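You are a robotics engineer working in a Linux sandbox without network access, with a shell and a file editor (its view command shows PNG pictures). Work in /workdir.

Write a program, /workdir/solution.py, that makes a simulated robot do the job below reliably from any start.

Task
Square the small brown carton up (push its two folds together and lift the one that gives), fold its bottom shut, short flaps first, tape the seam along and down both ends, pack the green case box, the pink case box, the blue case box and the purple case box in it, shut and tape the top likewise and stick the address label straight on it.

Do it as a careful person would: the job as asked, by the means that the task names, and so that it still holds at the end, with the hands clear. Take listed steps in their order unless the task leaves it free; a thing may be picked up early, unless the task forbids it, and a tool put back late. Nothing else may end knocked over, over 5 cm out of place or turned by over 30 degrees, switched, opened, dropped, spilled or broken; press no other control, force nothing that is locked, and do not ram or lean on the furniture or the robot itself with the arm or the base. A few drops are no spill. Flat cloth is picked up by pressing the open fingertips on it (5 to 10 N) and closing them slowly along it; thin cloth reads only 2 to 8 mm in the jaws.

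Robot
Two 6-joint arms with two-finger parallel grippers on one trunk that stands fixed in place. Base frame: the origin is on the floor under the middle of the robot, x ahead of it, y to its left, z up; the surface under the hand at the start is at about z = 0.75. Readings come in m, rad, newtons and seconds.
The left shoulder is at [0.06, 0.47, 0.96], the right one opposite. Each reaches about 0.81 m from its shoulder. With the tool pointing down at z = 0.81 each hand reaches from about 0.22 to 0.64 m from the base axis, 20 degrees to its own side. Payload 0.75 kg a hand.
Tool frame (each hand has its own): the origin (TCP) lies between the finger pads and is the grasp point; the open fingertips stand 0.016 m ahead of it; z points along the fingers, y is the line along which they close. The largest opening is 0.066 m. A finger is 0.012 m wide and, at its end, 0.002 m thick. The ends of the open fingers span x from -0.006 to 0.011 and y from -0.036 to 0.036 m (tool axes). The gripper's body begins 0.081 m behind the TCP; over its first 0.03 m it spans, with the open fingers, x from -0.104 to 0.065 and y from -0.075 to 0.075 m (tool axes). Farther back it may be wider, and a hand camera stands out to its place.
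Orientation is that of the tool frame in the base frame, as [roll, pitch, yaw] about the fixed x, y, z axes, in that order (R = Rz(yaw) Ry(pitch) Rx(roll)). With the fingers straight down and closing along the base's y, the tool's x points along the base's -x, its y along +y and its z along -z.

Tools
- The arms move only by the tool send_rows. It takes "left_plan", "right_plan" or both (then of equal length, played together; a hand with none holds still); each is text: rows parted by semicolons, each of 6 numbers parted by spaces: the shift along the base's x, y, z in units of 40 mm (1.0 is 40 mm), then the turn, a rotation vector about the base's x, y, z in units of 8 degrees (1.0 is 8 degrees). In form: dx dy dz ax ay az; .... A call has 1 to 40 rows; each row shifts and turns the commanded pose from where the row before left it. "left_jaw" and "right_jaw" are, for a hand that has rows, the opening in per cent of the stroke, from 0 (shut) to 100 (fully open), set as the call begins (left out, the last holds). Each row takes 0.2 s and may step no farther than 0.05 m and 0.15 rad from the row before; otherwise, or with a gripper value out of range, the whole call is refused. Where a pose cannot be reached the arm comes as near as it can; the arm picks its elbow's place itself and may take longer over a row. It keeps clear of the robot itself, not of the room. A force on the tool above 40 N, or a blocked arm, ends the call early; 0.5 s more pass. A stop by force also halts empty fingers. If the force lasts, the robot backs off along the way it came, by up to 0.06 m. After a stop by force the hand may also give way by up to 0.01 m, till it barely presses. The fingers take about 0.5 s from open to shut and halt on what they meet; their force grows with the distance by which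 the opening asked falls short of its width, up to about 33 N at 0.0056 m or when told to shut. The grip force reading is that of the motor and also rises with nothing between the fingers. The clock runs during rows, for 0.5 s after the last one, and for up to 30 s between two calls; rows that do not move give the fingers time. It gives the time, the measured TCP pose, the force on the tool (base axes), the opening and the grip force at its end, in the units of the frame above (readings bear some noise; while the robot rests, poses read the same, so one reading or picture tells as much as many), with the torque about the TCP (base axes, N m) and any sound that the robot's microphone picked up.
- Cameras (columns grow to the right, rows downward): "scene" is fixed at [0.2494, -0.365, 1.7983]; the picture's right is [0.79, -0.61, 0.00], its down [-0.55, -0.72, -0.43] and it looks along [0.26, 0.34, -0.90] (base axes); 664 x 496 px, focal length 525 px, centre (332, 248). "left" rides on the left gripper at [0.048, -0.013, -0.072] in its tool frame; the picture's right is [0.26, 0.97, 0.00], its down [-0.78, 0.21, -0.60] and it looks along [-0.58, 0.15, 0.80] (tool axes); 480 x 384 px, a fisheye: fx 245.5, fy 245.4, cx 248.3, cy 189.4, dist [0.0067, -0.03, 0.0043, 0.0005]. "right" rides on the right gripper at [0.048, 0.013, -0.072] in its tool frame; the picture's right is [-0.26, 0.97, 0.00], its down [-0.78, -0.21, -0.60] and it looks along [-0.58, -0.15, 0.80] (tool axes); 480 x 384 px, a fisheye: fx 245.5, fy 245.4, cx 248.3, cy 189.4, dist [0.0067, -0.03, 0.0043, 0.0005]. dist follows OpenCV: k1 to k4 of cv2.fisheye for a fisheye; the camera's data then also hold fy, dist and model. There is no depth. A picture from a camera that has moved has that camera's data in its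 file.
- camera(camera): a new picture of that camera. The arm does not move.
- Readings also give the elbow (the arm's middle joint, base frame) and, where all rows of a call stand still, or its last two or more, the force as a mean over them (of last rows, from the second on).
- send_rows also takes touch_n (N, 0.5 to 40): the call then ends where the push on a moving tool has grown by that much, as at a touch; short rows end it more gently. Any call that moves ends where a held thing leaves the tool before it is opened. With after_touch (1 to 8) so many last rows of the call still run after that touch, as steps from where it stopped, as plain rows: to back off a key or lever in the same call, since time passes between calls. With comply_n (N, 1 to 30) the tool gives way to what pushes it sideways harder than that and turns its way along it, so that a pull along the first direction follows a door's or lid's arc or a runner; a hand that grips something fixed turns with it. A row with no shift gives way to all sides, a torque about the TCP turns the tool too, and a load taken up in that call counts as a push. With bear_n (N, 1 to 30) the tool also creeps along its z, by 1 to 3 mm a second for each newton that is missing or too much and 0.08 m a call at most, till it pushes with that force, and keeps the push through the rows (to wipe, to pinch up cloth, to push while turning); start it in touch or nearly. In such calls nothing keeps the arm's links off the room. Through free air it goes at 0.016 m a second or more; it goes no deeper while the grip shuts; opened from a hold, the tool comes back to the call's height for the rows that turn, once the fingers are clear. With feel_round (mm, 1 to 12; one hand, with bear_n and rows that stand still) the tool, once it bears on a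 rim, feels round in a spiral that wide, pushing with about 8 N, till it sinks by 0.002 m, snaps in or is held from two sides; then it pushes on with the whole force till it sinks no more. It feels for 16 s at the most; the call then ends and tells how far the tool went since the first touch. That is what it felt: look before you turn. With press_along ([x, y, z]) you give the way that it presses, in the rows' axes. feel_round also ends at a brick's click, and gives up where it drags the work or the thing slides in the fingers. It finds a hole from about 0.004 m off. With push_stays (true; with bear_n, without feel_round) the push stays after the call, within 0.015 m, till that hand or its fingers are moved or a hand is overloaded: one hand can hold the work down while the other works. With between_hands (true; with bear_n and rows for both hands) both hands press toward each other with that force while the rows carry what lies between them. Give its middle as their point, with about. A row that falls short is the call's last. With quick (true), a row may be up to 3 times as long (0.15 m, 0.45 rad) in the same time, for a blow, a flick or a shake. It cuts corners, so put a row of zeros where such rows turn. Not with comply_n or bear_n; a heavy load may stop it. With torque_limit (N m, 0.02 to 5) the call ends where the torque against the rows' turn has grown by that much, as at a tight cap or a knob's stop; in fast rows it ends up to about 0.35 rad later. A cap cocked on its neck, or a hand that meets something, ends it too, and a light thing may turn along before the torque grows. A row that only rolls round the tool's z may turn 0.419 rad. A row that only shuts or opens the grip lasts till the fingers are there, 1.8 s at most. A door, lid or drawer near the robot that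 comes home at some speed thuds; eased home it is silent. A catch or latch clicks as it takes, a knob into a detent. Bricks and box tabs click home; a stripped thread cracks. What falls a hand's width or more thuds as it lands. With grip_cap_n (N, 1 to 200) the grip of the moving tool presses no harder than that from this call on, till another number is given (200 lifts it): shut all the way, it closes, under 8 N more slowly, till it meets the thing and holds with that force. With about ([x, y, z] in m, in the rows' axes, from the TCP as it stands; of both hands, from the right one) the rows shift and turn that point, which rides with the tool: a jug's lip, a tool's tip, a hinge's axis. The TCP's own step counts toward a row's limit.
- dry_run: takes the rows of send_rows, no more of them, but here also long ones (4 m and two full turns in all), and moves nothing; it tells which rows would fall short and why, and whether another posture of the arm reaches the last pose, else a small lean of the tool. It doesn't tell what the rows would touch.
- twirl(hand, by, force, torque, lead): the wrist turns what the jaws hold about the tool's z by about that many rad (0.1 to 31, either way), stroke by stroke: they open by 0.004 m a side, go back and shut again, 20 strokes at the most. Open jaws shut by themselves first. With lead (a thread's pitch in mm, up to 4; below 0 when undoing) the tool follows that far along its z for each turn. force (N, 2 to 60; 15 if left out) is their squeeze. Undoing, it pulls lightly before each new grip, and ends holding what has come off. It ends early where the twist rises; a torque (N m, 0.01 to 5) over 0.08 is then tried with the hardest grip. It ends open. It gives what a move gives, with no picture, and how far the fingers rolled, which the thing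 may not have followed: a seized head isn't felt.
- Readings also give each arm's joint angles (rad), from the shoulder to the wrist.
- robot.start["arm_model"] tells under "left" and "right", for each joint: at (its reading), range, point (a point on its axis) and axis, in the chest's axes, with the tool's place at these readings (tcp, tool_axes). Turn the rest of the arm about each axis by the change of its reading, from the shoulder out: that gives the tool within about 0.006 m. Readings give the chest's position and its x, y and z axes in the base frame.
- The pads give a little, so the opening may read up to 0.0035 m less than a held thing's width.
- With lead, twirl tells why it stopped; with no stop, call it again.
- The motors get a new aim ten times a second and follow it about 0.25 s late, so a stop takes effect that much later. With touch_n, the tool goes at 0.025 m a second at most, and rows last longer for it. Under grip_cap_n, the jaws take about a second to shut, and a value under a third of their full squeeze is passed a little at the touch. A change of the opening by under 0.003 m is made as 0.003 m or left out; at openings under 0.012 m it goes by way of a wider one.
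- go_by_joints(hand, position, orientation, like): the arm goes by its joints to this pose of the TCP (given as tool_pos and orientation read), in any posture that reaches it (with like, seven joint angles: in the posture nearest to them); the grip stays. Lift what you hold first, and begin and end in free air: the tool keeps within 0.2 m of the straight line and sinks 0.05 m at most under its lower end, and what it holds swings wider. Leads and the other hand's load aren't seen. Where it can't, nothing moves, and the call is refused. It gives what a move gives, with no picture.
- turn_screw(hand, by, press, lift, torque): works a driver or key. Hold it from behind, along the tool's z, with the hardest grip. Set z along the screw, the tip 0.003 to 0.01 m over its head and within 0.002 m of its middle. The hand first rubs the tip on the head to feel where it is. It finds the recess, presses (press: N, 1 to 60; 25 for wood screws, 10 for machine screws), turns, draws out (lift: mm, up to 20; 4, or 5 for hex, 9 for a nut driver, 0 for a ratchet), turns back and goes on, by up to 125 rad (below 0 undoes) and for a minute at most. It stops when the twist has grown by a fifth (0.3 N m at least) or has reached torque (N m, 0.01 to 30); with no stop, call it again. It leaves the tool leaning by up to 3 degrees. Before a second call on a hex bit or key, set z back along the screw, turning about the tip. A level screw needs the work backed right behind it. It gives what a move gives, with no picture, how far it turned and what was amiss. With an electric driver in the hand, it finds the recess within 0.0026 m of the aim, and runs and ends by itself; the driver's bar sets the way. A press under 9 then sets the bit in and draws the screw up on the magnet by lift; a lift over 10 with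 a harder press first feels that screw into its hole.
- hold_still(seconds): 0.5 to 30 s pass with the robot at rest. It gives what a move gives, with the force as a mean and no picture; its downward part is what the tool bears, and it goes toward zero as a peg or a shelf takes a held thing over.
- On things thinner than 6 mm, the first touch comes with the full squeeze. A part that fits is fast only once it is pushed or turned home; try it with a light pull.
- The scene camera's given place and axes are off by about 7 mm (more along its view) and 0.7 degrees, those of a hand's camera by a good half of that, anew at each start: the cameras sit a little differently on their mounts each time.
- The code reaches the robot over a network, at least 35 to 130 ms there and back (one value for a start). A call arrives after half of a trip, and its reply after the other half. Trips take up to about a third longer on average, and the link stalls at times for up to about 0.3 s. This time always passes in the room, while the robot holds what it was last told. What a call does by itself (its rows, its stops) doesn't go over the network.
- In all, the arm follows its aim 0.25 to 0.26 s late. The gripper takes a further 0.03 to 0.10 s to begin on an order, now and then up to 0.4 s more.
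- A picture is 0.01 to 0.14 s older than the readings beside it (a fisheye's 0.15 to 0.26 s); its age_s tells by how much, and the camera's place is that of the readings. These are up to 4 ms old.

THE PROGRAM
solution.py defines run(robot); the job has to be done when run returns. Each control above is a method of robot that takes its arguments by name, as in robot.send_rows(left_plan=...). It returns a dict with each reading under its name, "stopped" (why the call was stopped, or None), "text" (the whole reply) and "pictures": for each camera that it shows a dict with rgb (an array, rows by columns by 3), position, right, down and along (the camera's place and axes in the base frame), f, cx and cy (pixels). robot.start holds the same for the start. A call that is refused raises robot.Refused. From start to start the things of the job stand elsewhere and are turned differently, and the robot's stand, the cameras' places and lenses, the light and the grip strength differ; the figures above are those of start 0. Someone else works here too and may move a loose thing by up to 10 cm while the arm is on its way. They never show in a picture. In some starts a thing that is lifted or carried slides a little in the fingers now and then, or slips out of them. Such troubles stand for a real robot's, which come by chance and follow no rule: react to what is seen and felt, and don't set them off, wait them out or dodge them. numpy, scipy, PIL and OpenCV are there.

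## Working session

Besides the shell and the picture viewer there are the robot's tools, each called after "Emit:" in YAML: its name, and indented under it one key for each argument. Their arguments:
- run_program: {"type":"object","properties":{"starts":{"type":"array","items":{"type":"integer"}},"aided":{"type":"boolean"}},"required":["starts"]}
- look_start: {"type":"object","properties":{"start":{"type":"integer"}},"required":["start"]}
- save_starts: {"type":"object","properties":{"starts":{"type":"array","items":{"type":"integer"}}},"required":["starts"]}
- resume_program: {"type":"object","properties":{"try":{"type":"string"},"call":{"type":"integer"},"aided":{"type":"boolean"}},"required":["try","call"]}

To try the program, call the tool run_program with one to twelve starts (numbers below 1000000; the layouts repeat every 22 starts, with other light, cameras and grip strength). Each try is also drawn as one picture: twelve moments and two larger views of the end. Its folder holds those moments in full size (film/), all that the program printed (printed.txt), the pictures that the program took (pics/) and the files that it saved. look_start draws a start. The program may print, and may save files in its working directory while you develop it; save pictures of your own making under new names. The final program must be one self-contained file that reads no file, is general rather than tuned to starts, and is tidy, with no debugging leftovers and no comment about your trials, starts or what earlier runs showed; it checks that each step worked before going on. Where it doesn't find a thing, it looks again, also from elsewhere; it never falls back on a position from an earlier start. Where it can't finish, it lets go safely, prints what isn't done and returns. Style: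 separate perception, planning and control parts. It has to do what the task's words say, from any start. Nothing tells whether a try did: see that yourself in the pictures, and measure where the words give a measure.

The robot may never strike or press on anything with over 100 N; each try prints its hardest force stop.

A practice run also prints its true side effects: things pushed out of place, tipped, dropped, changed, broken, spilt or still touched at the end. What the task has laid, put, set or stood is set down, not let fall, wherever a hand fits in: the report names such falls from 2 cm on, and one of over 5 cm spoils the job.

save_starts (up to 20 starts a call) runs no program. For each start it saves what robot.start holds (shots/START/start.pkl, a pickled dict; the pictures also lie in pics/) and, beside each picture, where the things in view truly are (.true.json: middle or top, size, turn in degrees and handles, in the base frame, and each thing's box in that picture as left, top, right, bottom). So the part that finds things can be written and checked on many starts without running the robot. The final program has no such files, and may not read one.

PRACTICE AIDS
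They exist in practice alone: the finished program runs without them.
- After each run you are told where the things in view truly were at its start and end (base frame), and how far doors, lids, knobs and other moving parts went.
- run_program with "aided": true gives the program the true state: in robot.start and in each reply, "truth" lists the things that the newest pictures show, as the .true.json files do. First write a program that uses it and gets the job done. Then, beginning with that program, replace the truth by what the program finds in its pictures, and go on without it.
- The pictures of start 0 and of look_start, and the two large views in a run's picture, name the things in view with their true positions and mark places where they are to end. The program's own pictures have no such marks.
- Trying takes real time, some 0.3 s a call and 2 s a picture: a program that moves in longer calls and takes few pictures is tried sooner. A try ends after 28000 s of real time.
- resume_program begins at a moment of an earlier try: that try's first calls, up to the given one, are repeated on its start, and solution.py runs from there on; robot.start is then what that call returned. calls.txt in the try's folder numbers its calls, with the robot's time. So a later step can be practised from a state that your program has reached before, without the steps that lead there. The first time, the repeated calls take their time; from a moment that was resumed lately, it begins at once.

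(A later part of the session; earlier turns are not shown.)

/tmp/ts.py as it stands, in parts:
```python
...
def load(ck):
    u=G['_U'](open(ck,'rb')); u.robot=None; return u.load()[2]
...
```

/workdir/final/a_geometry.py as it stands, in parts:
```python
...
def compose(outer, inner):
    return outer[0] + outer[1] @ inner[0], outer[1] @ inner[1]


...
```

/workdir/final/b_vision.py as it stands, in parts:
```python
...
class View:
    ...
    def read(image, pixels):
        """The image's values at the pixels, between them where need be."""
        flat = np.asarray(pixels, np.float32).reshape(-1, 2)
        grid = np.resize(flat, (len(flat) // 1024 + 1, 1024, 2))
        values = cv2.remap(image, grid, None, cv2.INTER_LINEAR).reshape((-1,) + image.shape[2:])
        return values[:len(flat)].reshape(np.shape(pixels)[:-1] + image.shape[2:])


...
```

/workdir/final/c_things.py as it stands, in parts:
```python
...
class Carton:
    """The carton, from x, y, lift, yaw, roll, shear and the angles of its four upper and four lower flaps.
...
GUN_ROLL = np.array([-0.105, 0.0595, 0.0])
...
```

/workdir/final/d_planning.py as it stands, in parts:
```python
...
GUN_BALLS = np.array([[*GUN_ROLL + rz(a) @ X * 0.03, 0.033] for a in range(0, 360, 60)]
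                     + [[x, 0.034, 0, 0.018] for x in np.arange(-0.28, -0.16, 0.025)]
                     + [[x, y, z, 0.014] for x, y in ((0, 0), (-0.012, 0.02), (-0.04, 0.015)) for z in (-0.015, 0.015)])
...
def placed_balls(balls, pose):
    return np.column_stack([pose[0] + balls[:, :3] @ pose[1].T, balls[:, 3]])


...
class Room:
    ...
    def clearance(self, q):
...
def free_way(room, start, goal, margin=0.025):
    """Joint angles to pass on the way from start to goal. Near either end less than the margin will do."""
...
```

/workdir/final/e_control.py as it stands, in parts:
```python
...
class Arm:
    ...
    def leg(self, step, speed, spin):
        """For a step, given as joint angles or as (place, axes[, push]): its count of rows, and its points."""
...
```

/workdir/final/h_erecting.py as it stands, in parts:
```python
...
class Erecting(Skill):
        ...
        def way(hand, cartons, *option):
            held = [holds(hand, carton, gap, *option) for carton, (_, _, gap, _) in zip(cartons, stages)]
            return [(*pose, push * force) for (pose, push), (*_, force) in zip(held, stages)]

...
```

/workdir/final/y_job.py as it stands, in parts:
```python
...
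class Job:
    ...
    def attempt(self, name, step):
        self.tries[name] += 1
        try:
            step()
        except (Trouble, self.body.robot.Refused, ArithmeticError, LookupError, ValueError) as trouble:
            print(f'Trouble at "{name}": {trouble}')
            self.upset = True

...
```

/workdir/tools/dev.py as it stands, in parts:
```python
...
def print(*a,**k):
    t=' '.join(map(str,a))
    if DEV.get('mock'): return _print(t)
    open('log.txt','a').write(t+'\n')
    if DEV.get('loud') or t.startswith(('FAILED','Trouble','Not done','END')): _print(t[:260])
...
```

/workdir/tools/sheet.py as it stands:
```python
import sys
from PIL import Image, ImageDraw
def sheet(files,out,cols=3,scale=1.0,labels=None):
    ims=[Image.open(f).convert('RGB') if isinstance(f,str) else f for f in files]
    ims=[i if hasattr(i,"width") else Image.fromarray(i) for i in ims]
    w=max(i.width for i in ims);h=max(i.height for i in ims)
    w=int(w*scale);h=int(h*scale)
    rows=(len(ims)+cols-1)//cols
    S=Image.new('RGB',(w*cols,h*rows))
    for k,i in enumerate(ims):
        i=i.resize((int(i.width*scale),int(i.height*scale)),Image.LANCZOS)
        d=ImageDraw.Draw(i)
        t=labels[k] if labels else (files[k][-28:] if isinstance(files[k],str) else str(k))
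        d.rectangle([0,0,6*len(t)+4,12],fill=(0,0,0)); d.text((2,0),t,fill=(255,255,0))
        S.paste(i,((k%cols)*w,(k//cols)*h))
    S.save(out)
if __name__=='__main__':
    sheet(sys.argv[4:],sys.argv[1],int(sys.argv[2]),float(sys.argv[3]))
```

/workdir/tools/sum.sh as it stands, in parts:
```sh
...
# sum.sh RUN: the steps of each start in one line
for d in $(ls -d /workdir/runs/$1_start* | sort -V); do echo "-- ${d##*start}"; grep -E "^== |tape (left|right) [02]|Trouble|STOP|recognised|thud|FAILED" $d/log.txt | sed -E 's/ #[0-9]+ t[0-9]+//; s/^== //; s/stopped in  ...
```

View /workdir/view/a.png

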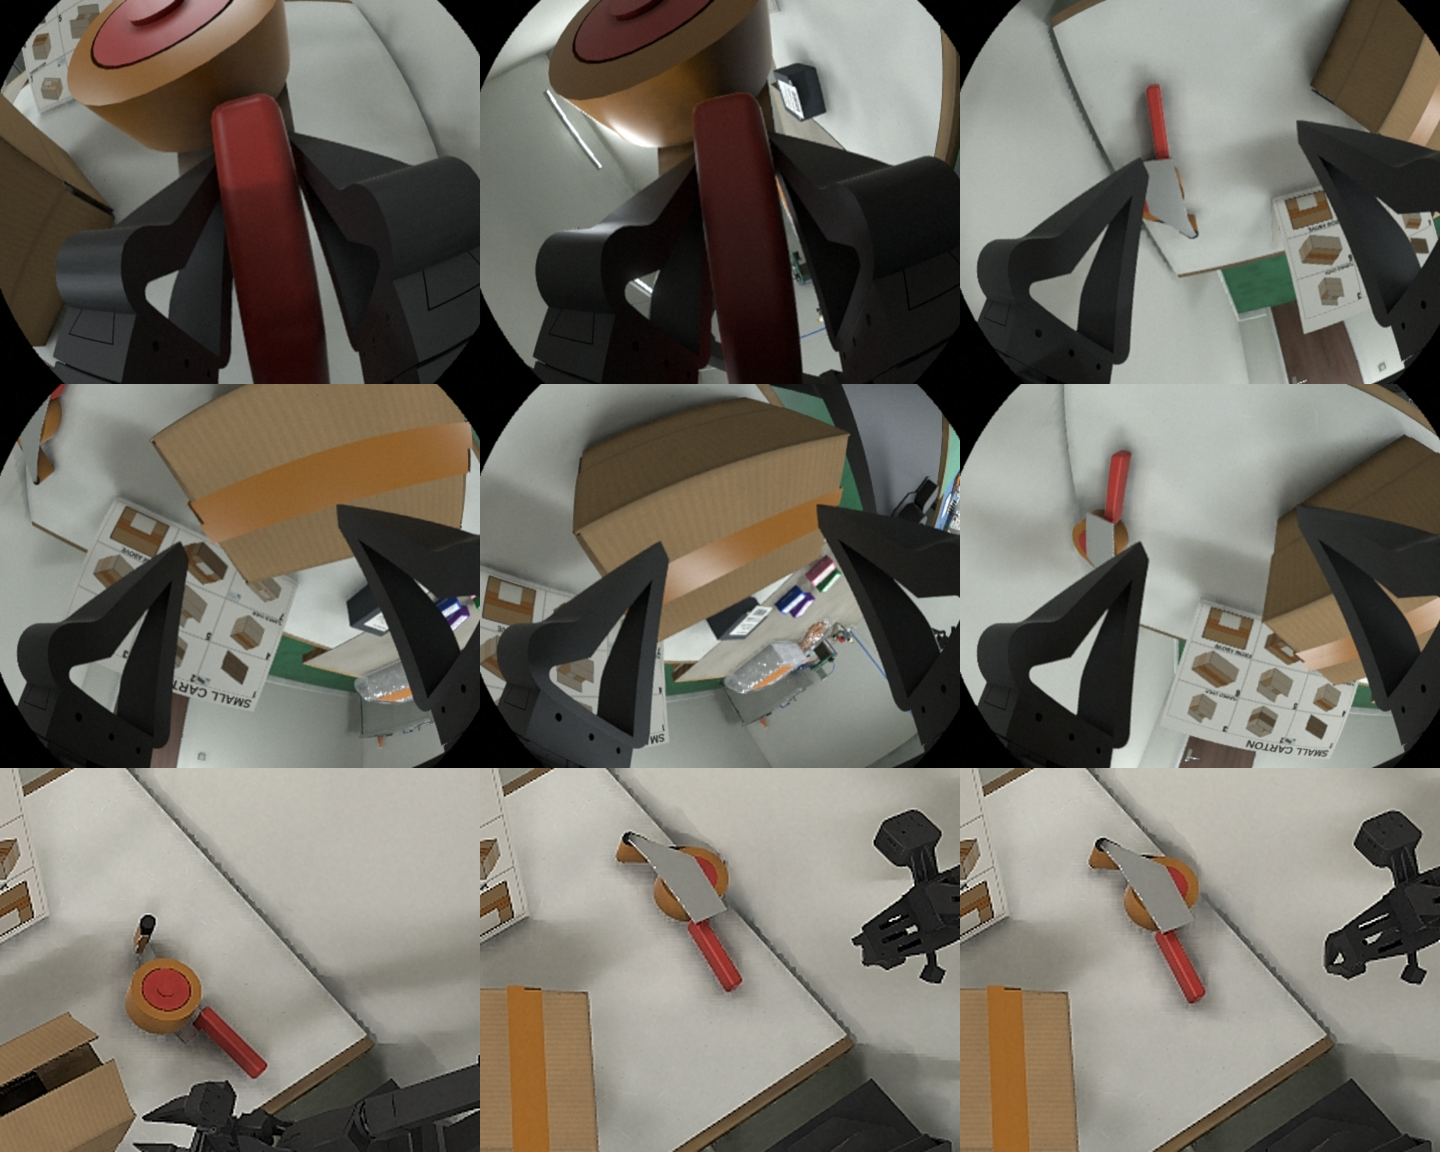

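```bash
cd /workdir && grep -H "left the tool" runs/1[0-5]*_start*/printed.txt | sed 's/; the commanded.*//; s/runs.//; s/.printed.txt//; s/Trouble at//; s/the held thing left the tool//' | cut -c1-110; cat final/e_control.py
```

```text
105_start12: "blue": stopped in row 5 (left hand): 
108_start12:  #536 STOP stopped in row 5 (left hand): 
108_start12: "blue": stopped in row 5 (left hand): 
109_start44: "clear blue": stopped in row 6 (left hand): 
109_start44: "purple": stopped in row 6 (left hand): 
109_start47: "blue": stopped in row 5 (left hand): 
109_start53: "clear pink": stopped in row 6 (left hand): 
110_start47: "clear blue": stopped in row 5 (left hand): 
110_start59: "clear blue": stopped in row 7 (left hand): 
112_start67: "top tape": stopped in row 2 (right hand): 
125_start101: "purple": stopped in row 5 (left hand): 
125_start101: "gun": stopped in row 8 (right hand): 
136_start103: "gun": stopped in row 8 (right hand): 
151_start123: "gun": stopped in row 9 (right hand): 
151_start128: "blue": stopped in row 6 (left hand): 
151_start129: "gun": stopped in row 12 (right hand): 
151_start129: "pink": stopped in row 8 (left hand): 
152_start135: "clear blue": stopped in row 7 (right hand): 
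152_start137: "clear blue": stopped in row 5 (left hand): 
152_start137: "gun back": stopped in row 25 (right hand): 
152_start138: "pink": stopped in row 8 (left hand): 
152_start144: "pink": stopped in row 5 (left hand): 
# ======================================================================================
# Control: soft joints with sag and friction, and the cameras
# ======================================================================================

ROW_TIME = 0.2
STIFFNESS = np.array([170, 200, 350, 70, 300, 20.0])
SAG = np.array([0, 3.9, 1.5, 15, 7, 0]) * 1e-3
PLAY = np.array([2.2, 10, 6.8, 2.2, 4, 2.2]) * 1e-3
PLAY_UNDER_LOAD = np.array([0, 1.25, 0, 0, 0, 0]) * 1e-3
MOST_TRIM = np.array([0.01] * 3 + [0.07] * 3)


class Halt(Trouble):
    """The robot ended a move early."""


class Arm:
    """One arm: its true joint angles as wanted and as read, and the pose that the robot aims at."""

    def __init__(self, hand, world):
        self.hand, self.world = hand, world
        self.reading = self.goal = self.aim = self.anchor = None
        self.push, self.side, self.trim = np.zeros(3), np.ones(6), np.zeros(6)
        self.opening = self.gap = WIDE
        self.load = None

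    @property
    def joints(self):
        return self.reading + self.world.offsets(self.hand)

    @property
    def pose(self):
        return fk(self.hand, self.joints)

    @property
    def wanted(self):
        return fk(self.hand, self.goal)

    @property
    def lag(self):
        """How far the hand is off its wanted place."""
        return self.pose[0] - self.wanted[0]

    def balls(self, opening=None):
        balls = hand_balls(self.hand, self.gap if opening is None else opening)
        return balls if self.load is None else np.vstack([balls, placed_balls(self.load.balls, self.load.pose)])

    def rest_here(self):
        """After a stop the robot aims at the pose that it reads."""
        self.goal = self.anchor = self.joints
        self.aim, self.push, self.trim = fk(self.hand, self.reading), np.zeros(3), np.zeros(6)

    def aim_for(self, q, push):
        """The pose to command so that the arm gets to q and pushes with that force there."""
        (at, axes), points, joint_axes = chain(self.hand, q)

        def torque(place, force):
            return (np.cross(joint_axes, place - points) * force).sum(1)

        elbow, wrist = points[2:4]
        weight = (torque(0.3 * points[1] + 0.7 * elbow, -7.8 * Z) * (np.arange(6) < 2)
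                  + torque((elbow + wrist) / 2, -7.4 * Z) * (np.arange(6) < 3)
                  + torque(wrist + axes @ [-0.008, 0, 0.085], -7.4 * Z))
        if self.load is None:
            target = q + torque(at + axes[:, 2] * TIP, push) / STIFFNESS
        else:
            target = q + (torque(at + axes @ self.load.pose[0], push)
                          + torque(at + axes @ self.load.middle, self.load.weight * Z)) / STIFFNESS
        moved = (target - self.anchor) * self.side
        self.side = np.where(moved < -0.0015, -self.side, self.side)
        self.anchor = np.where((moved > 0) | (moved < -0.0015), target, self.anchor)
        lead = self.side * (PLAY + PLAY_UNDER_LOAD * np.abs(weight)) - SAG * weight
        at, axes = fk(self.hand, target + lead - self.world.offsets(self.hand))
        return at + self.trim[:3], turn(self.trim[3:]) @ axes

    def leg(self, step, speed, spin):
        """For a step, given as joint angles or as (place, axes[, push]): its count of rows, and its points."""
        start, pose, pushed = self.goal, self.wanted, self.push
        straight = isinstance(step, tuple)
        end = step[:2] if straight else fk(self.hand, step)
        push = np.array(step[2], float) if straight and len(step) > 2 else np.zeros(3)
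        far, angle = norm(end[0] - pose[0]), norm(rotvec(end[1] @ pose[1].T))
        if not straight:
            change = np.abs(step - start)
            far, angle = max(far, change[:3].max() * 0.4), max(angle, change.max())

        def point(share):
            q = nearest(self.hand, between(pose, end, share), self.goal) if straight else start + (step - start) * share
            if q is None or np.abs(q - self.goal).max() > 1.0:
                raise Trouble(f'the {self.hand} arm cannot follow its way')
            self.goal, self.push = q, pushed + (push - pushed) * share
            return self.aim_for(q, self.push)

        time = max(far / speed, math.degrees(angle) / spin, norm(push - pushed) / 25)
        return max(1, math.ceil(time / ROW_TIME - 1e-6)), point


class Load:
    """A held thing: its pose in the tool's frame, its shape, the balls that wrap it, and its weight.
    `rest` are joint angles at which it can be held out of the way."""

    def __init__(self, name, pose, shape, balls, weight, rest=None):
        self.name, self.pose, self.shape, self.balls, self.weight, self.rest = name, pose, shape, balls, weight, rest

    @property
    def middle(self):
        return self.pose[0] + self.pose[1] @ self.balls[:, :3].mean(0)


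class Body:
    """Both arms and the cameras."""

    def __init__(self, robot, world):
        self.robot, self.world = robot, world
        self.arms = {hand: Arm(hand, world) for hand in HANDS}
        self.heard, self.adrift = '', set(HANDS)
        self._read(robot.start)
        for arm in self.arms.values():
            arm.rest_here()

    def _read(self, reply):
        for hand, arm in self.arms.items():
            arm.reading = np.delete(np.array(reply[f'{hand}_joint angles'], float), 2)
            arm.gap = reply[f'{hand}_finger_gap']
        self.heard += str(reply.get('heard') or '')

    def _send(self, aims, openings, options):
        """Sends each hand through its list of commanded poses. Card that merely brushes past both fingers
        makes the robot stop as for a lost load; the move then goes on from there."""
        arms, last = [self.arms[hand] for hand in aims], [self.arms[hand].aim for hand in aims]
        rows, short = [], set()
        for k, poses in enumerate(zip(*aims.values())):
            steps = np.array([np.r_[(p - q) / 0.04, rotvec(R @ S.T) / math.radians(8)]
                              for (p, R), (q, S) in zip(poses, last)])
            parts = math.ceil(max(np.linalg.norm(steps.reshape(-1, 3), axis=1).max() / 1.04, 1e-3))
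            rows, last = rows + [(k, steps / parts)] * parts, poses
        for hand, opening in openings.items():
            self.arms[hand].opening = opening
            options = {**options, f'{hand}_jaw': min(100.0, 100 * opening / WIDE)}
        for first in range(0, len(rows), 40):
            plans = {f'{hand}_plan': '; '.join(' '.join(f'{v:.5f}' for v in steps[i])
                                               for _, steps in rows[first:first + 40])
                     for i, hand in enumerate(aims)}
            reply = self.robot.send_rows(**plans, **options)
            self._read(reply)
            short.update(hand for hand in aims if f'{hand} hand out of reach' in reply['text'])
            if not reply['stopped']:
                continue
            self.adrift.update(aims)
            brushed = re.search(r'row (\d+) \((left|right) hand\): the held thing left', reply['stopped'])
            if not brushed or self.arms[brushed[2]].load is not None:
                for arm in arms:
                    arm.rest_here()
                raise Halt(reply['stopped'])
            for arm in arms:
                arm.aim = fk(arm.hand, arm.reading)
            k = rows[min(first + int(brushed[1]), len(rows)) - 1][0]
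            return self._send({hand: poses[k:] for hand, poses in aims.items()}, openings, options)
        for arm, pose in zip(arms, last):
            arm.aim = arm.aim_for(arm.joints, arm.push) if arm.hand in short else pose
        self.adrift |= short

    def move(self, speed=0.06, spin=30, jaws=None, rest=0, grip=None, **ways):
        """Takes the hands through their steps together. `jaws` are openings; `rest` is a time at the end."""
        ways = {hand: way if isinstance(way, list) else [way] for hand, way in ways.items()}
        arms = [self.arms[hand] for hand in HANDS if hand in ways or hand in (jaws or {})]
        before = [(arm.goal, arm.push, arm.side, arm.anchor) for arm in arms]
        aims = {arm.hand: [] for arm in arms}
        try:
            for k in range(max(map(len, ways.values()), default=0)):
                legs = {hand: self.arms[hand].leg(way[k], speed, spin) for hand, way in ways.items() if k < len(way)}
                count = max(rows for rows, _ in legs.values())
                for arm, share in itertools.product(arms, np.arange(1, count + 1) / count):
                    so_far = aims[arm.hand]
                    so_far.append(legs[arm.hand][1](share) if arm.hand in legs else (so_far or [arm.aim])[-1])
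        except Trouble:
            for arm, state in zip(arms, before):
                arm.goal, arm.push, arm.side, arm.anchor = state
            raise
        for arm in arms:
            aims[arm.hand] += (aims[arm.hand] or [arm.aim])[-1:] * max(round(rest / ROW_TIME), not ways)
        self._send(aims, jaws or {}, {} if grip is None else {'grip_cap_n': grip})

    def settle(self, *hands, within=0.0015, tries=3):
        """In free air: takes out what the hands are still off their wanted poses."""
        for _ in range(tries):
            aims = {}
            for arm in (self.arms[hand] for hand in hands):
                (at, axes), (want_at, want_axes) = arm.pose, arm.wanted
                if norm(tip_of(arm.pose) - tip_of(arm.wanted)) > within or norm(rotvec(axes @ want_axes.T)) > 0.015:
                    short = arm.goal - arm.joints
                    arm.side = np.where(np.abs(short) > 0.003, np.sign(short), arm.side)
                    missing = np.r_[want_at - at, rotvec(want_axes @ axes.T)]
                    arm.trim = np.clip(arm.trim + 0.8 * missing, -MOST_TRIM, MOST_TRIM)
                    aims[arm.hand] = [arm.aim_for(arm.goal, arm.push)]
            if not aims:
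                return
            self._send(aims, {}, {})

    def room(self, hand, without=(), opening=None, bare=False):
        """The room as the hand finds it now, but for the named things or the other arm; `bare` leaves its load out."""
        arm, other = self.arms[hand], self.arms[OTHER[hand]]
        shapes = [self.world.shape(name) for name in self.world.things if name not in without]
        other_arm = None if other.hand in without else arm_balls(other.hand, other.joints, other.balls())
        top = None if arm.load is None else arm.load.pose[1][:, 2]
        balls = hand_balls(hand, opening) if bare else arm.balls(opening)
        return Room(hand, balls, shapes, self.world.wall, other_arm, top)

    def _by_joints(self, hand, q):
        """Has the robot itself take the arm to q by its joints, after which its aim is known. Tells whether it did."""
        arm = self.arms[hand]
        place, axes = arm.aim_for(q, np.zeros(3))
        try:
            reply = self.robot.go_by_joints(hand=hand, position=place.tolist(), like=np.insert(q, 2, 0).tolist(),
                                            orientation=Rotation.from_matrix(axes).as_euler('xyz').tolist())
        except self.robot.Refused:
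            return False
        self._read(reply)
        if reply['stopped']:
            arm.rest_here()
            raise Halt(reply['stopped'])
        arm.goal, arm.aim, arm.push = q, (place, axes), np.zeros(3)
        self.adrift.discard(hand)
        return True

    def travel(self, hand, goal, opening=None):
        """Takes a hand through free air to those joint angles. Rows cannot lead the wrist through its straight
        position, so that part of the way is gone by the joints."""
        arm, jaws = self.arms[hand], None if opening is None else {hand: opening}
        speed, spin = (0.16, 36) if arm.load is None else (0.1, 25)
        for _ in range(3):
            room = self.room(hand, opening=max(arm.gap, opening or 0))
            way, arm.trim = [arm.goal, *free_way(room, arm.goal, goal)], np.zeros(6)
            if hand in self.adrift and room.clearance(arm.joints) > 0.03:
                self._by_joints(hand, arm.goal)
            steps = []
            for a, b in zip(way, way[1:]):
                if a[4] * b[4] < 0:
                    before, after = (a + (b - a) * np.clip((a[4] - side * np.sign(a[4])) / (a[4] - b[4]), 0, 1)
                                     for side in (0.3, -0.3))
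                    self.move(speed, spin, jaws, **{hand: steps + [before]})
                    self._by_joints(hand, after)
                    steps = []
                steps.append(b)
            self.move(speed, spin, jaws, **{hand: steps})
            off = arm.joints - goal
            if abs(goal[4]) < 0.3:
                off[[3, 5]] = off[3] + off[5]
            if np.abs(off).max() < 0.25:
                return
            arm.goal = arm.anchor = arm.joints
        raise Trouble(f'the {hand} arm did not get where it was sent')

    def approach(self, hand, make, options, opening=None, least=0.004, **room):
        """Chooses among the options and goes to the first pose of the best. Gives that option's arguments."""
        arguments, q, _ = choose(self.room(hand, opening=opening, **room), make, options, self.arms[hand].goal, least)
        self.travel(hand, q, opening)
        return arguments

    def listen(self):
        """The sounds since this was last asked."""
        heard, self.heard = self.heard, ''
        return heard

    def wait(self, seconds):
        self._read(self.robot.hold_still(seconds=seconds))

    def view(self, camera):
        picture = self.robot.camera(camera=camera)['pictures'][camera]
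        return self.world.view(camera, picture, self.arms[camera].reading if camera in HANDS else None)
```

```bash
cd /workdir && sed -n '318,350p' runs/152_start137/calls.txt | tr '\n' ';'; echo; cat tools/dev.py; ls runs/151_start129 | head -50 | tr '\n' ' '; grep -n -A14 "== gun back" runs/151_start129/log.txt | head -40 | cut -c1-220
```

```text
318 648.1 s send_rows;319 649.7 s send_rows;320 651.3 s send_rows;321 652.4 s send_rows;322 652.5 s camera;323 653.8 s send_rows;324 653.9 s camera;325 655.4 s send_rows;326 656.2 s send_rows;327 657.2 s send_rows;328 658.3 s send_rows;329 659.3 s send_rows;330 660.5 s send_rows;331 661.7 s send_rows;332 663.0 s send_rows;333 664.2 s send_rows;334 666.4 s send_rows;335 669.0 s send_rows;336 672.1 s send_rows;337 673.9 s send_rows;338 675.4 s go_by_joints;339 679.2 s send_rows;340 688.0 s send_rows;341 694.2 s send_rows;342 695.9 s send_rows;343 697.5 s send_rows;344 698.7 s send_rows;345 702.3 s send_rows;346 703.2 s go_by_joints;347 710.4 s send_rows;348 710.5 s camera;349 719.0 s send_rows;350 720.0 s send_rows;

# ---------------- development hooks ----------------
import pickle as _pk, os as _os, glob as _gl, traceback as _tb, time as _tm, io as _io
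np.set_printoptions(precision=3,suppress=True,linewidth=200)
_print=print
def print(*a,**k):
    t=' '.join(map(str,a))
    if DEV.get('mock'): return _print(t)
    open('log.txt','a').write(t+'\n')
    if DEV.get('loud') or t.startswith(('FAILED','Trouble','Not done','END')): _print(t[:260])
class _Proxy:
    def __init__(s,r,n): s.r=r; s.n=n; s.start=r.start; s.Refused=r.Refused; s.truth={}; s.fresh=[]; s.last=r.start; s.pics=0
    def __getattr__(s,k):
        f=getattr(s.r,k)
        def call(**a):
            s.n+=1; r=f(**a)
            if 'time_s' in r: s.last=r
            if r.get('truth') is not None and k=='camera':
                t=r['truth']; s.fresh=t['things'] if isinstance(t,dict) else t; s.truth.update({x['name']:x for x in s.fresh})
            if r.get('stopped'): print('  #%d STOP %s'%(s.n,str(r['stopped'])[:90]))
            if r.get('heard') and DEV.get('heard',1): print('  #%d heard %s'%(s.n,r['heard']))
            return r
        return call
class _P(_pk.Pickler):
    def persistent_id(s,o):
        if isinstance(o,_Proxy): return 'robot'
        if isinstance(o,View): return 'none'
        if isinstance(o,type) and globals().get(o.__name__) is o: return 'class '+o.__name__
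class _U(_pk.Unpickler):
    def persistent_load(s,k): return s.robot if k=='robot' else None if k=='none' else globals()[k[6:]]
def true_carton(fresh):
    T={t['name'][19:]:t for t in fresh if 'carton' in t['name']}; A=[];B=[]
    for n,t in T.items():
        if n.endswith('flap') and 'pivot' in t:
            s,e=n.split()[:2]; e=1 if e=='top' else -1
            A.append({'front':(0,-.085,.0505*e),'back':(0,.085,.0505*e),'left':(.12,0,.047*e),'right':(-.12,0,.047*e)}[s]); B.append(t['pivot'])
    th=[T[k]['now'] for k in ('left wall','right wall') if k in T]+[180-T[k]['now'] for k in ('back wall',) if k in T]
    fl=lambda e:' '.join('%.0f'%T[k]['now'] if k in T else '?' for k in ['%s %s flap'%(s,e) for s in ('left','front','right','back')])
    o='th %s bot %s top %s'%(th[:1],fl('bottom'),fl('top'))
    if len(A)>2 and th:
        A=np.array(A); A[:,0]-=A[:,1]*cos(th[0]); A[:,1]*=sin(th[0]); B=np.array(B); R=Rotation.align_vectors(B-B.mean(0),A-A.mean(0))[0].as_matrix(); c=B.mean(0)-R@A.mean(0)
        o='%s yaw %.1f t %s '%(np.round(c*1e3).astype(int),math.degrees(math.atan2(-R[0,0],R[1,0])),np.round(R[:,2],2))+o
    elif '' in T: o='front %s yaw %s tilt %s '%(T['']['centre'],T['']['yaw']+90,T['']['tilt'])+(o if th else '')
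    return o
def report(job,tag='',shoot=True,things=True):
    p=job.body.robot; w=job.world
    if DEV.get('mock'): return
    if shoot: p.camera(camera='scene')
    if 'carton' in w:
        c=Carton(w['carton']); print('   %s est %s yaw %.1f roll %.0f sh %.1f up %s'%(tag,np.round(c.middle*1e3).astype(int),c.yaw,c.roll,c.shear,np.round(c.upper).astype(int)))
    if p.fresh:
        print('   %s tru %s'%(tag,true_carton(p.fresh)))
        T={t['name']:t for t in p.fresh}; o=[]
        for n in COLOURS:
            t=T.get(n+' case box')
            if t and n in w: e=w[n][:3]-t['centre']; o.append('%s %.0f %.0f %.0f'%(n[:2],*e[:2]*1e3,wrap(w[n][3]-t['yaw'],180)))
        if things and o: print('   box err',' | '.join(o))
def where(job,tag=''):
    b=job.body; o='   #%d %s'%(b.robot.n,tag); I=lambda v:' '.join('%d'%round(x) for x in v)
    for h,a in b.arms.items():
        if np.abs(a.goal-PARKED[h]).max()>0.01: o+=' |%s tip %s e(%s) F(%s) g%.1f'%(h[0].upper(),I(tip_of(a.pose)*1e3),I((tip_of(a.pose)-tip_of(a.wanted))*1e3),I(b.robot.last[h+'_contact_force']),a.gap*1e3)
    print(o)
def _wrap_moves(job):
    if not DEV.get('trace'): return
    for fn in ('move','settle'):
        def make(f,fn):
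            def g(self,*a,**k):
                import sys; fr=sys._getframe(1)
                try: return f(self,*a,**k)
                finally:
                    if job.tracing and fr.f_code.co_name not in ('travel','look_from'):
                        where(job,'%s:%d%s'%(fr.f_code.co_name,fr.f_lineno,fn[0]*(fn!='move')))
                        if DEV.get('truths') and fn=='move' and not DEV.get('mock'):
                            self.robot.camera(camera=DEV['truths'] if DEV['truths']!=1 else 'scene'); t=true_carton(self.robot.fresh)
                            if t!=getattr(job,'_t',''): print('        ',t)
                            job._t=t
            return g
        setattr(Body,fn,make(getattr(Body,fn),fn))
def _wrap_looks(job):
    f=Scout.look
    def g(self,camera,sought=None):
        v=f(self,camera,sought)
        if DEV.get('looks') or any(x is False and (camera=='scene' or n in (sought,'carton')) for n,x in v.items()): print('   #%d look %s'%(self.body.robot.n,camera),' '.join(n[:3]+{True:'+',False:'!',None:'?'}[x] for n,x in v.items() if DEV.get('looks') or x is False))
        if DEV.get('keep',1) and self.view is not None:
            _pk.dump(({**self.world.__dict__,'rim':None},self.view.given,self.view.fix,camera,{h:a.reading for h,a in self.body.arms.items()}),open('look%03d.pkl'%self.body.robot.n,'wb'))
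            img=np.ascontiguousarray(self.view.rgb[...,::-1]); sh=Shape.joined([self.world.shape(n) for n in self.world.things]); e=Edges(self.view,sh,self.view.fix)
            if len(e.panel):
                for p in self.view.project(e.points(sh)): cv2.circle(img,tuple(np.round(p*8).astype(int)),6,(0,0,255),-1,cv2.LINE_AA,3)
            cv2.imwrite('look%03d.jpg'%self.body.robot.n,img)
        return v
    Scout.look=g
def upgrade(job):
    w=job.world; job.boxes.packed=set(getattr(job.boxes,'packed',())); job.boxes.slots=job.boxes.slots[len(job.boxes.slots)+len(job.boxes.packed)-4:]
    if w.wall==NEAREST_WALL: w.wall=(w['gun'] if 'gun' in w else job.taping.gun_place)[1]-WALL_BEYOND_GUN
    for c in COLOURS:
        if c in w and len(w.things[c][0])==6: w.things[c]=(np.r_[w.things[c][0],.054],w.things[c][1])
    job.taping.taped=set(getattr(job.taping,'taped',())); job.taping.sealed=set(getattr(job.taping,'sealed',()))
    job.labelling.__dict__.setdefault('laid',getattr(job.labelling,'stuck',False))
    l=job.body.arms['right'].load
    if l is not None and l.name=='gun': l.shape=GUN; l.rest=Taping._raised(job.taping.gripped_at)
class _End(BaseException): pass
def run(robot):
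    proxy=_Proxy(robot,0); job=Job(proxy)
    if DEV.get('resume'):
        u=_U(open(DEV['resume'],'rb')); u.robot=proxy; proxy.n,name,state=u.load()
        for k,v in state.items():
            if k not in ('attempt','tracing'):
                if k in job.__dict__ and hasattr(v,'__dict__'): v.__dict__.update({a:b for a,b in job.__dict__[k].__dict__.items() if a not in v.__dict__})
                job.__dict__[k]=v
        upgrade(job)
        if DEV.get('fresh',1): job.tries.clear()
    job.tracing=False; _wrap_moves(job); _wrap_looks(job); plain=Job.attempt; seen=collections.Counter()
    if 'dev_setup' in globals(): dev_setup(job)
    def attempt(self,name,step):
        if name in ('box down','park'): return plain(self,name,step)
        key=name.replace(' ','_'); job.tracing=any(k==key or k==name.split()[-1]==name.replace('top ','').replace('bottom ','') for k in DEV.get('trace') or ()); t0=_tm.process_time()
        if 'dev_'+key in globals(): step=lambda:globals()['dev_'+key](job)
        def told():
            try: step()
            except Exception as e:
                tb=_tb.extract_tb(e.__traceback__); at=' < '.join('%s:%d'%(f.name,f.lineno) for f in tb[:0:-1][:4])
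                if not isinstance(e,(Trouble,proxy.Refused)) or DEV.get('mock'): print('FAILED',name,'#%d'%proxy.n,repr(e),at); raise _End
                print('   at #%d'%proxy.n,at); where(job); job.tracing=False; report(job,things=0); job.troubles=getattr(job,'troubles',0)+1
                if job.troubles>DEV.get('troubles',5): print('FAILED',name,'#%d'%proxy.n,repr(e)); raise _End
                raise
        plain(self,name,told); seen[key]+=1; tag=key+str(seen[key])*(seen[key]>1)
        if not DEV.get('mock'):
            job.tracing=False
            if not job.upset: report(job,things=DEV.get('boxes',0))
            _P(open('ck_%s.pkl'%tag,'wb')).dump((proxy.n,name,{k:v for k,v in job.__dict__.items() if k!='troubles'}))
            print('== %s #%d t%.0f'%(tag,proxy.n,proxy.last['time_s']))
        if DEV.get('until') in (tag,key.split('_')[-1]*(not key.startswith('slide'))): raise _End
    Job.attempt=attempt
    try: job.work(); DEV.get('mock') or print('END #%d t%.0f skew %s'%(proxy.n,proxy.last['time_s'],job.labelling.skew and round(job.labelling.skew,1)))
    except _End: pass
    return job

_tape_on=tape_on
def tape_on(view,carton,face):
    r=_tape_on(view,carton,face); DEV.get('mock') or print('   tape',view.camera,face,None if r is None else round(float(r),3)); return r
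_check_load=Skill.check_load
def _cl(self,hand,*a,**k):
    l=self.arms[hand].load; p=l and l.pose; r=_check_load(self,hand,*a,**k)
    if l and (l.name=='label' or DEV.get('loads')): print('   held',l.name,a[:1],r,np.round((inverse(l.pose)[0]-inverse(p)[0])*1e3),np.round(np.degrees(rotvec(p[1].T@l.pose[1])),1))
    return r
Skill.check_load=_cl
_box_inside=box_inside
def box_inside(view,carton,colour):
    r=_box_inside(view,carton,colour); print('   inside',colour,r); return r
_recognise=World.recognise
def _rec(self,views,states,spread):
    k,c=_recognise(self,views,states,spread)
    if k: print('   recognised',k,len(views),np.round(c[k].numbers[:10],2))
    return k,c
World.recognise=_rec
calls.txt ck_blue.pkl ck_bottom_fork.pkl ck_bottom_inspect.pkl ck_bottom_long.pkl ck_bottom_short.pkl ck_bottom_tape.pkl ck_clear_blue.pkl ck_clear_blue2.pkl ck_clear_blue3.pkl ck_clear_green.pkl ck_clear_green2.pkl ck_clear_green3.pkl ck_clear_purple.pkl ck_clear_purple2.pkl ck_flat.pkl ck_flat2.pkl ck_flat3.pkl ck_flat4.pkl ck_flip.pkl ck_green.pkl ck_gun.pkl ck_gun2.pkl ck_gun3.pkl ck_gun4.pkl ck_gun_back.pkl ck_gun_back2.pkl ck_gun_back3.pkl ck_label.pkl ck_label_inspect.pkl ck_peel.pkl ck_pink.pkl ck_pink2.pkl ck_purple.pkl ck_recover.pkl ck_recover2.pkl ck_recover3.pkl ck_recover4.pkl ck_recover5.pkl ck_slide_to_bottom_tape.pkl ck_slide_to_flip.pkl ck_slide_to_top_short.pkl ck_slide_to_top_tape.pkl ck_square.pkl ck_stand.pkl ck_survey.pkl ck_top_fork.pkl ck_top_inspect.pkl ck_top_long.pkl ck_top_short.pkl 
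```

```bash
cd /workdir && cat tools/mock2.py; cat tools/F.py; sed -n 1,110p final/g_boxes.py
```

```text
"""mock2.py starts(a-b,c) [until] : kinematic dry run of final/"""
import sys,glob,pickle,io,contextlib,time,os
os.environ['OMP_NUM_THREADS']=os.environ['OPENBLAS_NUM_THREADS']='1'
def one(s):
    G={'__name__':'m'}; exec(open('/workdir/tools/F.py').read(),G); N=G['true_numbers'](G['truth'](s))
    src=''.join(open(f).read() for f in sorted(glob.glob('/workdir/final/[a-y]_*.py')))
    D={'mock':1,'heard':0,'keep':0,'until':sys.argv[2] if len(sys.argv)>2 else None,'trace':sys.argv[3].split(',') if len(sys.argv)>3 else None}
    exec(compile(src+'\nDEV=%r\n'%D+open('/workdir/tools/dev.py').read()+open('/workdir/tools/mock_hooks.py').read(),'sol','exec'),G)
    out=io.StringIO(); t=time.time()
    with contextlib.redirect_stdout(out): G['mock'](pickle.load(open('/workdir/shots/%d/start.pkl'%s,'rb')),N)
    return '%2d (%.0fs) %s'%(s,time.time()-t,out.getvalue().strip())
if __name__=='__main__':
    S=[]
    for p in sys.argv[1].split(','): a=p.split('-'); S+=range(int(a[0]),int(a[-1])+1)
    from multiprocessing import Pool
    with Pool(min(len(S),os.cpu_count())) as P:
        import re; seen={}
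        for o in P.imap(one,S):
            head,_,rest=o.rpartition('\n') if '\n' in o else (o[:9],'',o[9:])
            notes=[n for n in rest.split(' ',2)[-1].split('; ') if n and abs(seen.get(n.rsplit(' ',1)[0],99)-float(n.rsplit(' ',1)[1]))>3] if rest.count(' ')>2 and 'reach' in rest else []
            seen.update({n.rsplit(' ',1)[0]:float(n.rsplit(' ',1)[1]) for n in notes})
            if 'FAILED' in head or notes or len(sys.argv)>3: print(head.replace('has no room for the next move','')[:400 if len(sys.argv)<4 else None],'; '.join(notes))
import sys,json,pickle,glob,os,time
sys.path.insert(0,'/workdir/tools')
for f in sorted(glob.glob('/workdir/final/[a-y]_*.py')): exec(compile(open(f).read(),f,'exec'))
from PIL import Image
from sheet import sheet
np.set_printoptions(precision=4,suppress=True,linewidth=170)
def loadpic(path):
    d=json.load(open(path[:-4]+'.json')); d['rgb']=np.asarray(Image.open(path).convert('RGB')); return d
def truth(s):
    T={}
    for k in (s%22,s%22+22,s):
      for c in ['scene','left','right']:
        f=f'/workdir/shots/{k}/pics/000_{c}.true.json'
        if os.path.exists(f):
          for t in json.load(open(f))['things']: T[t['name']]=t
    return T
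def true_numbers(T):
    o={}; t=T['small brown carton inside']; c=np.array(t['top'])+rz(t['yaw']+90)@[0.045,-0.085,0]; o['carton']=np.array([c[0],c[1],0,t['yaw']+90,-90,-88]+[0]*8)
    for c in COLOURS:
        t=T.get(c+' case box')
        if t: o[c]=np.array([*t['centre'],t['yaw'],0,0,.054])
    t=T.get('address label')
    if t: o['feeder']=np.array([*(np.array(t['centre'])+rz(t['yaw']+90)@[.026,0,0])[:2],TABLE,t['yaw']+90,0,0])
    t=T.get('red tape gun')
    if t: o['gun']=np.array([*(np.array(t['centre'])+rz(t['yaw'])@[.1415,-.0505,0]),t['yaw'],0,0])
    return o
def overlay(view,shape,fix=None,scale=2,img=None,sp=0.006):
    fix=view.fix if fix is None else fix
    if img is None: img=cv2.resize(view.rgb,None,fx=scale,fy=scale,interpolation=cv2.INTER_CUBIC)
    e=Edges(view,shape,fix,sp); uv=(view.project(e.points(shape),fix)+0.5)*scale-0.5
    for p,o in zip(uv,e.outline): cv2.circle(img,tuple(np.round(p*8).astype(int)),9,(255,0,0) if o else (0,255,255),-1,cv2.LINE_AA,3)
    return img
def whole(w): return Shape.joined([w.shape(n) for n in w.things])
def errs(w,N):
    return ' '.join('%s(%s)'%(n[:3],'-' if n not in w else '?' if n not in N else '%.0f %.0f %.1f'%(*(w[n]-N[n])[:2]*1e3,wrap(w[n][3]-N[n][3],180 if n in COLOURS else 360))) for n in BUILD)
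def lookat(run,n):
    d=glob.glob('/workdir/runs/%s*'%run)[0]; W,given,fix,cam,rd=pickle.load(open('%s/look%03d.pkl'%(d,n),'rb')); w=World(); w.__dict__=W
    best=None
    for f in glob.glob(d+'/pics/*%s.json'%cam):
        k=int(os.path.basename(f)[:3]); 
        im=cv2.imread(f[:-5]+'.png'); e=np.abs(im[::4,::4].astype(int)-cv2.imread('%s/look%03d.jpg'%(d,n))[::4,::4]).mean()
        if best is None or e<best[0]: best=(e,f)
    return w,w.view(cam,loadpic(best[1][:-5]+'.png'),rd.get(cam)),rd
# ======================================================================================
# The steps: moving the boxes
# ======================================================================================

BOX_GRIP, BOX_WEIGHT = 12, 0.8
GAP_UNDER_BOX = 0.008
PACKING_TILT = 19
FLAT_THICKNESS = 0.008
HELD_DOUBT = (0.005, 0.001, 0.005, 2.5, 7, 2.5)
LEANS = (0, -15, 15, -30, 30, -45, 45, -55, 55)
HALF_TURNS = ((0, 0), (0, 180))
CARRYING_LAZINESS = 0.6


def box_grip(lean, flip, skew=0):
    """The tool's pose in a box's frame: the jaws close on its long sides, a little above its middle."""
    return with_tip((0, 0, 0.002), rx(skew) @ ry(lean) @ frame(-Z, flip * Y))


def backed(pose, back, up=0.0):
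    return shifted(pose, Z * up - pose[1][:, 2] * back)


def corners(shape):
    p = shape.panels
    return np.concatenate([p[:, 0] + a * p[:, 1] + b * p[:, 2] for a in (0, 0.25, 0.5, 0.75, 1) for b in (0, 0.5, 1)])


class Skill:
    """What the steps have in common."""

    def __init__(self, body, scout):
        self.body, self.scout, self.world, self.arms = body, scout, body.world, body.arms

    @property
    def carton(self):
        return Carton(self.world['carton'])

    @property
    def doubt(self):
        """How far the standing carton's numbers may be off."""
        upper = self.carton.upper
        return carton_doubt(place=0.008, yaw=3, shear=4 if upper.max() < 45 else 1.5, upper=2 * (upper.min() < 85))

    def refine(self, doubt, *cameras):
        """With the hands near it: makes sure that the carton is still there, and takes up its place more closely."""
        before = self.carton
        if not self.scout.sees('carton', doubt, *cameras) or norm(self.carton.middle - before.middle) > 0.014:
            raise Trouble('the carton is not where it was')

    def confirm(self):
        """Makes sure, as far as the arms let it be seen from above, that the carton has not been moved."""
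        trial = copy.deepcopy(self.world)
        trial.expect('carton', trial['carton'], carton_doubt(place=0.006, yaw=2))
        seen = trial.learn(self.body.view('scene'))['carton']
        if seen is False or norm(trial['carton'][:2] - self.carton.middle[:2]) > 0.009:
            raise Trouble('the carton is not where it was')

    def still_there(self, name, before, *cameras, leave=None):
        """Tells whether a thing that a hand is about to take still lies as it did. If not, it is found anew;
        before that, `leave` names a hand and the pose to which it draws back."""
        seen = self.scout.sees(name, LYING_DOUBT, *cameras)
        now = self.world[name]
        if seen and norm(now[:2] - before[:2]) < 0.015 and abs(wrap(now[3] - before[3])) < 7:
            return True
        if leave:
            self.body.move(**dict([leave]))
        if not seen:
            self.scout.locate(name)
        return False

    def reach_in(self, hand, pose, back):
        """Lowers the open fingers about a thing. Where they land on something instead, the hand draws back."""
        self.body.move(0.03, **{hand: pose})
        if self.arms[hand].lag[2] > 0.008:
            self.body.move(**{hand: back})
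            return False
        self.body.settle(hand, within=0.0025, tries=2)
        return True

    def holding(self, hand, pose):
        """The tool's pose at which the held thing has that pose."""
        return compose(pose, inverse(self.arms[hand].load.pose))

    def _lost(self, hand):
        """Tells whether the load has left the fingers; if so, it is to be looked for on the table."""
        arm = self.arms[hand]
        if arm.load is None or arm.load.name == 'label' or arm.gap > 0.015:
            return False
        self.scout.lying.add(arm.load.name)
        self.world.fallen.add(arm.load.name)
        arm.load = None
        return True

    def _check_grip(self, hand):
        if self._lost(hand):
            raise Trouble(f'the {hand} hand has lost what it held')

    def check_load(self, hand, camera=None, doubt=HELD_DOUBT, backdrop=None):
        """Makes sure that the hand still holds its load. Tells whether a camera shows how that lies in the fingers."""
        self.body.move(**{hand: []}, rest=0.4)
        self._check_grip(hand)
        arm = self.arms[hand]
        load = arm.load
        view = self.scout.view = self.body.view(camera or hand)
        pose = fit_held(view, load.shape, compose(arm.pose, load.pose), inverse(load.pose)[0], doubt, backdrop)
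        if pose is not None:
            load.pose = compose(inverse(arm.pose), pose)
        return pose is not None
```

```bash
cd /workdir && cat > tools/ck.py <<'E'
exec(open('/workdir/tools/F.py').read())
class _U(pickle.Unpickler):
    def persistent_load(s,k): return None if k in('robot','none') else globals()[k[6:]]
    def find_class(s,m,n): return globals()[n] if n in globals() and not m.startswith(('numpy','collections','builtins','functools','copyreg')) else super().find_class(m,n)
def ck(run,tag):
    return _U(open('/workdir/runs/%s/ck_%s.pkl'%(run,tag),'rb')).load()[2]
E
cat > /tmp/a.py <<'E'
exec(open('/workdir/tools/ck.py').read())
for run in sys.argv[1:]:
  S=ck(run,'bottom_tape'); b=S['body']; arm=b.arms['right']; print('home',S['taping'].gun_place,'wall',b.world.wall,'carton',Carton(b.world['carton']).middle)
  room=b.room('right'); way=[arm.goal,*free_way(room,arm.goal,arm.load.rest)]; k=0
  for q in way: print(np.round(q,2))
  for q in way[1:]:
    n,pt=arm.leg(q,.1,25)
    for i in range(1,n+1):
        pt(i/n); k+=1
        if k%5==0 or i==n:
            P=compose(arm.wanted,arm.load.pose); B=placed_balls(GUN_BALLS,P)
            print(k,'roll at',np.round(P[0]+P[1]@GUN_ROLL,3),'x',np.round(P[1][:,0],2),'z',np.round(P[1][:,2],2),'low %.3f ymin %.3f clr %.3f'%((B[:,2]-B[:,3]).min(),(B[:,1]-B[:,3]).min(),room.clearance(arm.goal)))
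E
python3 /tmp/a.py 141_start115
```

```text
home [ 0.5939 -0.486   0.779   5.3536  0.      0.    ] wall -0.6600068086042443 carton [ 0.4334 -0.1591  0.8855]
[ 1.8   0.53  0.98 -1.12  1.59  0.39]
[1.45 0.09 1.31 0.23 1.07 0.2 ]
[ 0.26 -0.25  2.44  2.75  0.8   0.17]
[-0.08  0.04  2.59  2.86  0.55  0.07]
5 roll at [0.176 0.005 1.04 ] x [ 0.41 -0.39 -0.82] z [-0.44 -0.88  0.19] low 0.905 ymin -0.047 clr 0.075
10 roll at [0.133 0.008 1.025] x [ 0.07 -0.25 -0.96] z [-0.3  -0.93  0.22] low 0.898 ymin -0.036 clr 0.068
15 roll at [0.08  0.02  1.056] x [-0.3  -0.05 -0.95] z [-0.22 -0.97  0.12] low 0.957 ymin -0.020 clr 0.107
16 roll at [0.07  0.022 1.068] x [-0.37  0.   -0.93] z [-0.21 -0.97  0.08] low 0.977 ymin -0.017 clr 0.108
20 roll at [0.065 0.01  1.062] x [-0.62  0.05 -0.78] z [-0.28 -0.95  0.16] low 0.996 ymin -0.032 clr 0.109
25 roll at [0.071 0.006 1.078] x [-0.83  0.21 -0.51] z [-0.38 -0.89  0.24] low 1.016 ymin -0.040 clr 0.109
30 roll at [0.105 0.008 1.114] x [-0.88  0.44 -0.17] z [-0.48 -0.82  0.32] low 1.054 ymin -0.078 clr 0.110
35 roll at [0.174 0.001 1.156] x [-0.72  0.67  0.17] z [-0.57 -0.72  0.39] low 1.096 ymin -0.129 clr 0.110
40 roll at [ 0.27  -0.033  1.189] x [-0.39  0.79  0.47] z [-0.65 -0.6   0.46] low 1.107 ymin -0.193 clr 0.111
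45 roll at [ 0.376 -0.108  1.202] x [0.04 0.74 0.67] z [-0.7  -0.46  0.55] low 1.079 ymin -0.268 clr 0.109
50 roll at [ 0.462 -0.227  1.188] x [0.45 0.48 0.75] z [-0.71 -0.32  0.63] low 1.044 ymin -0.350 clr 0.112
51 roll at [ 0.474 -0.256  1.182] x [0.52 0.41 0.75] z [-0.7  -0.3   0.65] low 1.036 ymin -0.367 clr 0.112
55 roll at [ 0.513 -0.302  1.107] x [0.7  0.36 0.62] z [-0.61 -0.16  0.78] low 0.984 ymin -0.407 clr 0.111
60 roll at [ 0.534 -0.368  1.011] x [0.87 0.26 0.42] z [-0.43 -0.03  0.9 ] low 0.922 ymin -0.456 clr 0.055
65 roll at [ 0.526 -0.434  0.917] x [0.97 0.13 0.19] z [-0.2   0.04  0.98] low 0.867 ymin -0.500 clr 0.082
```

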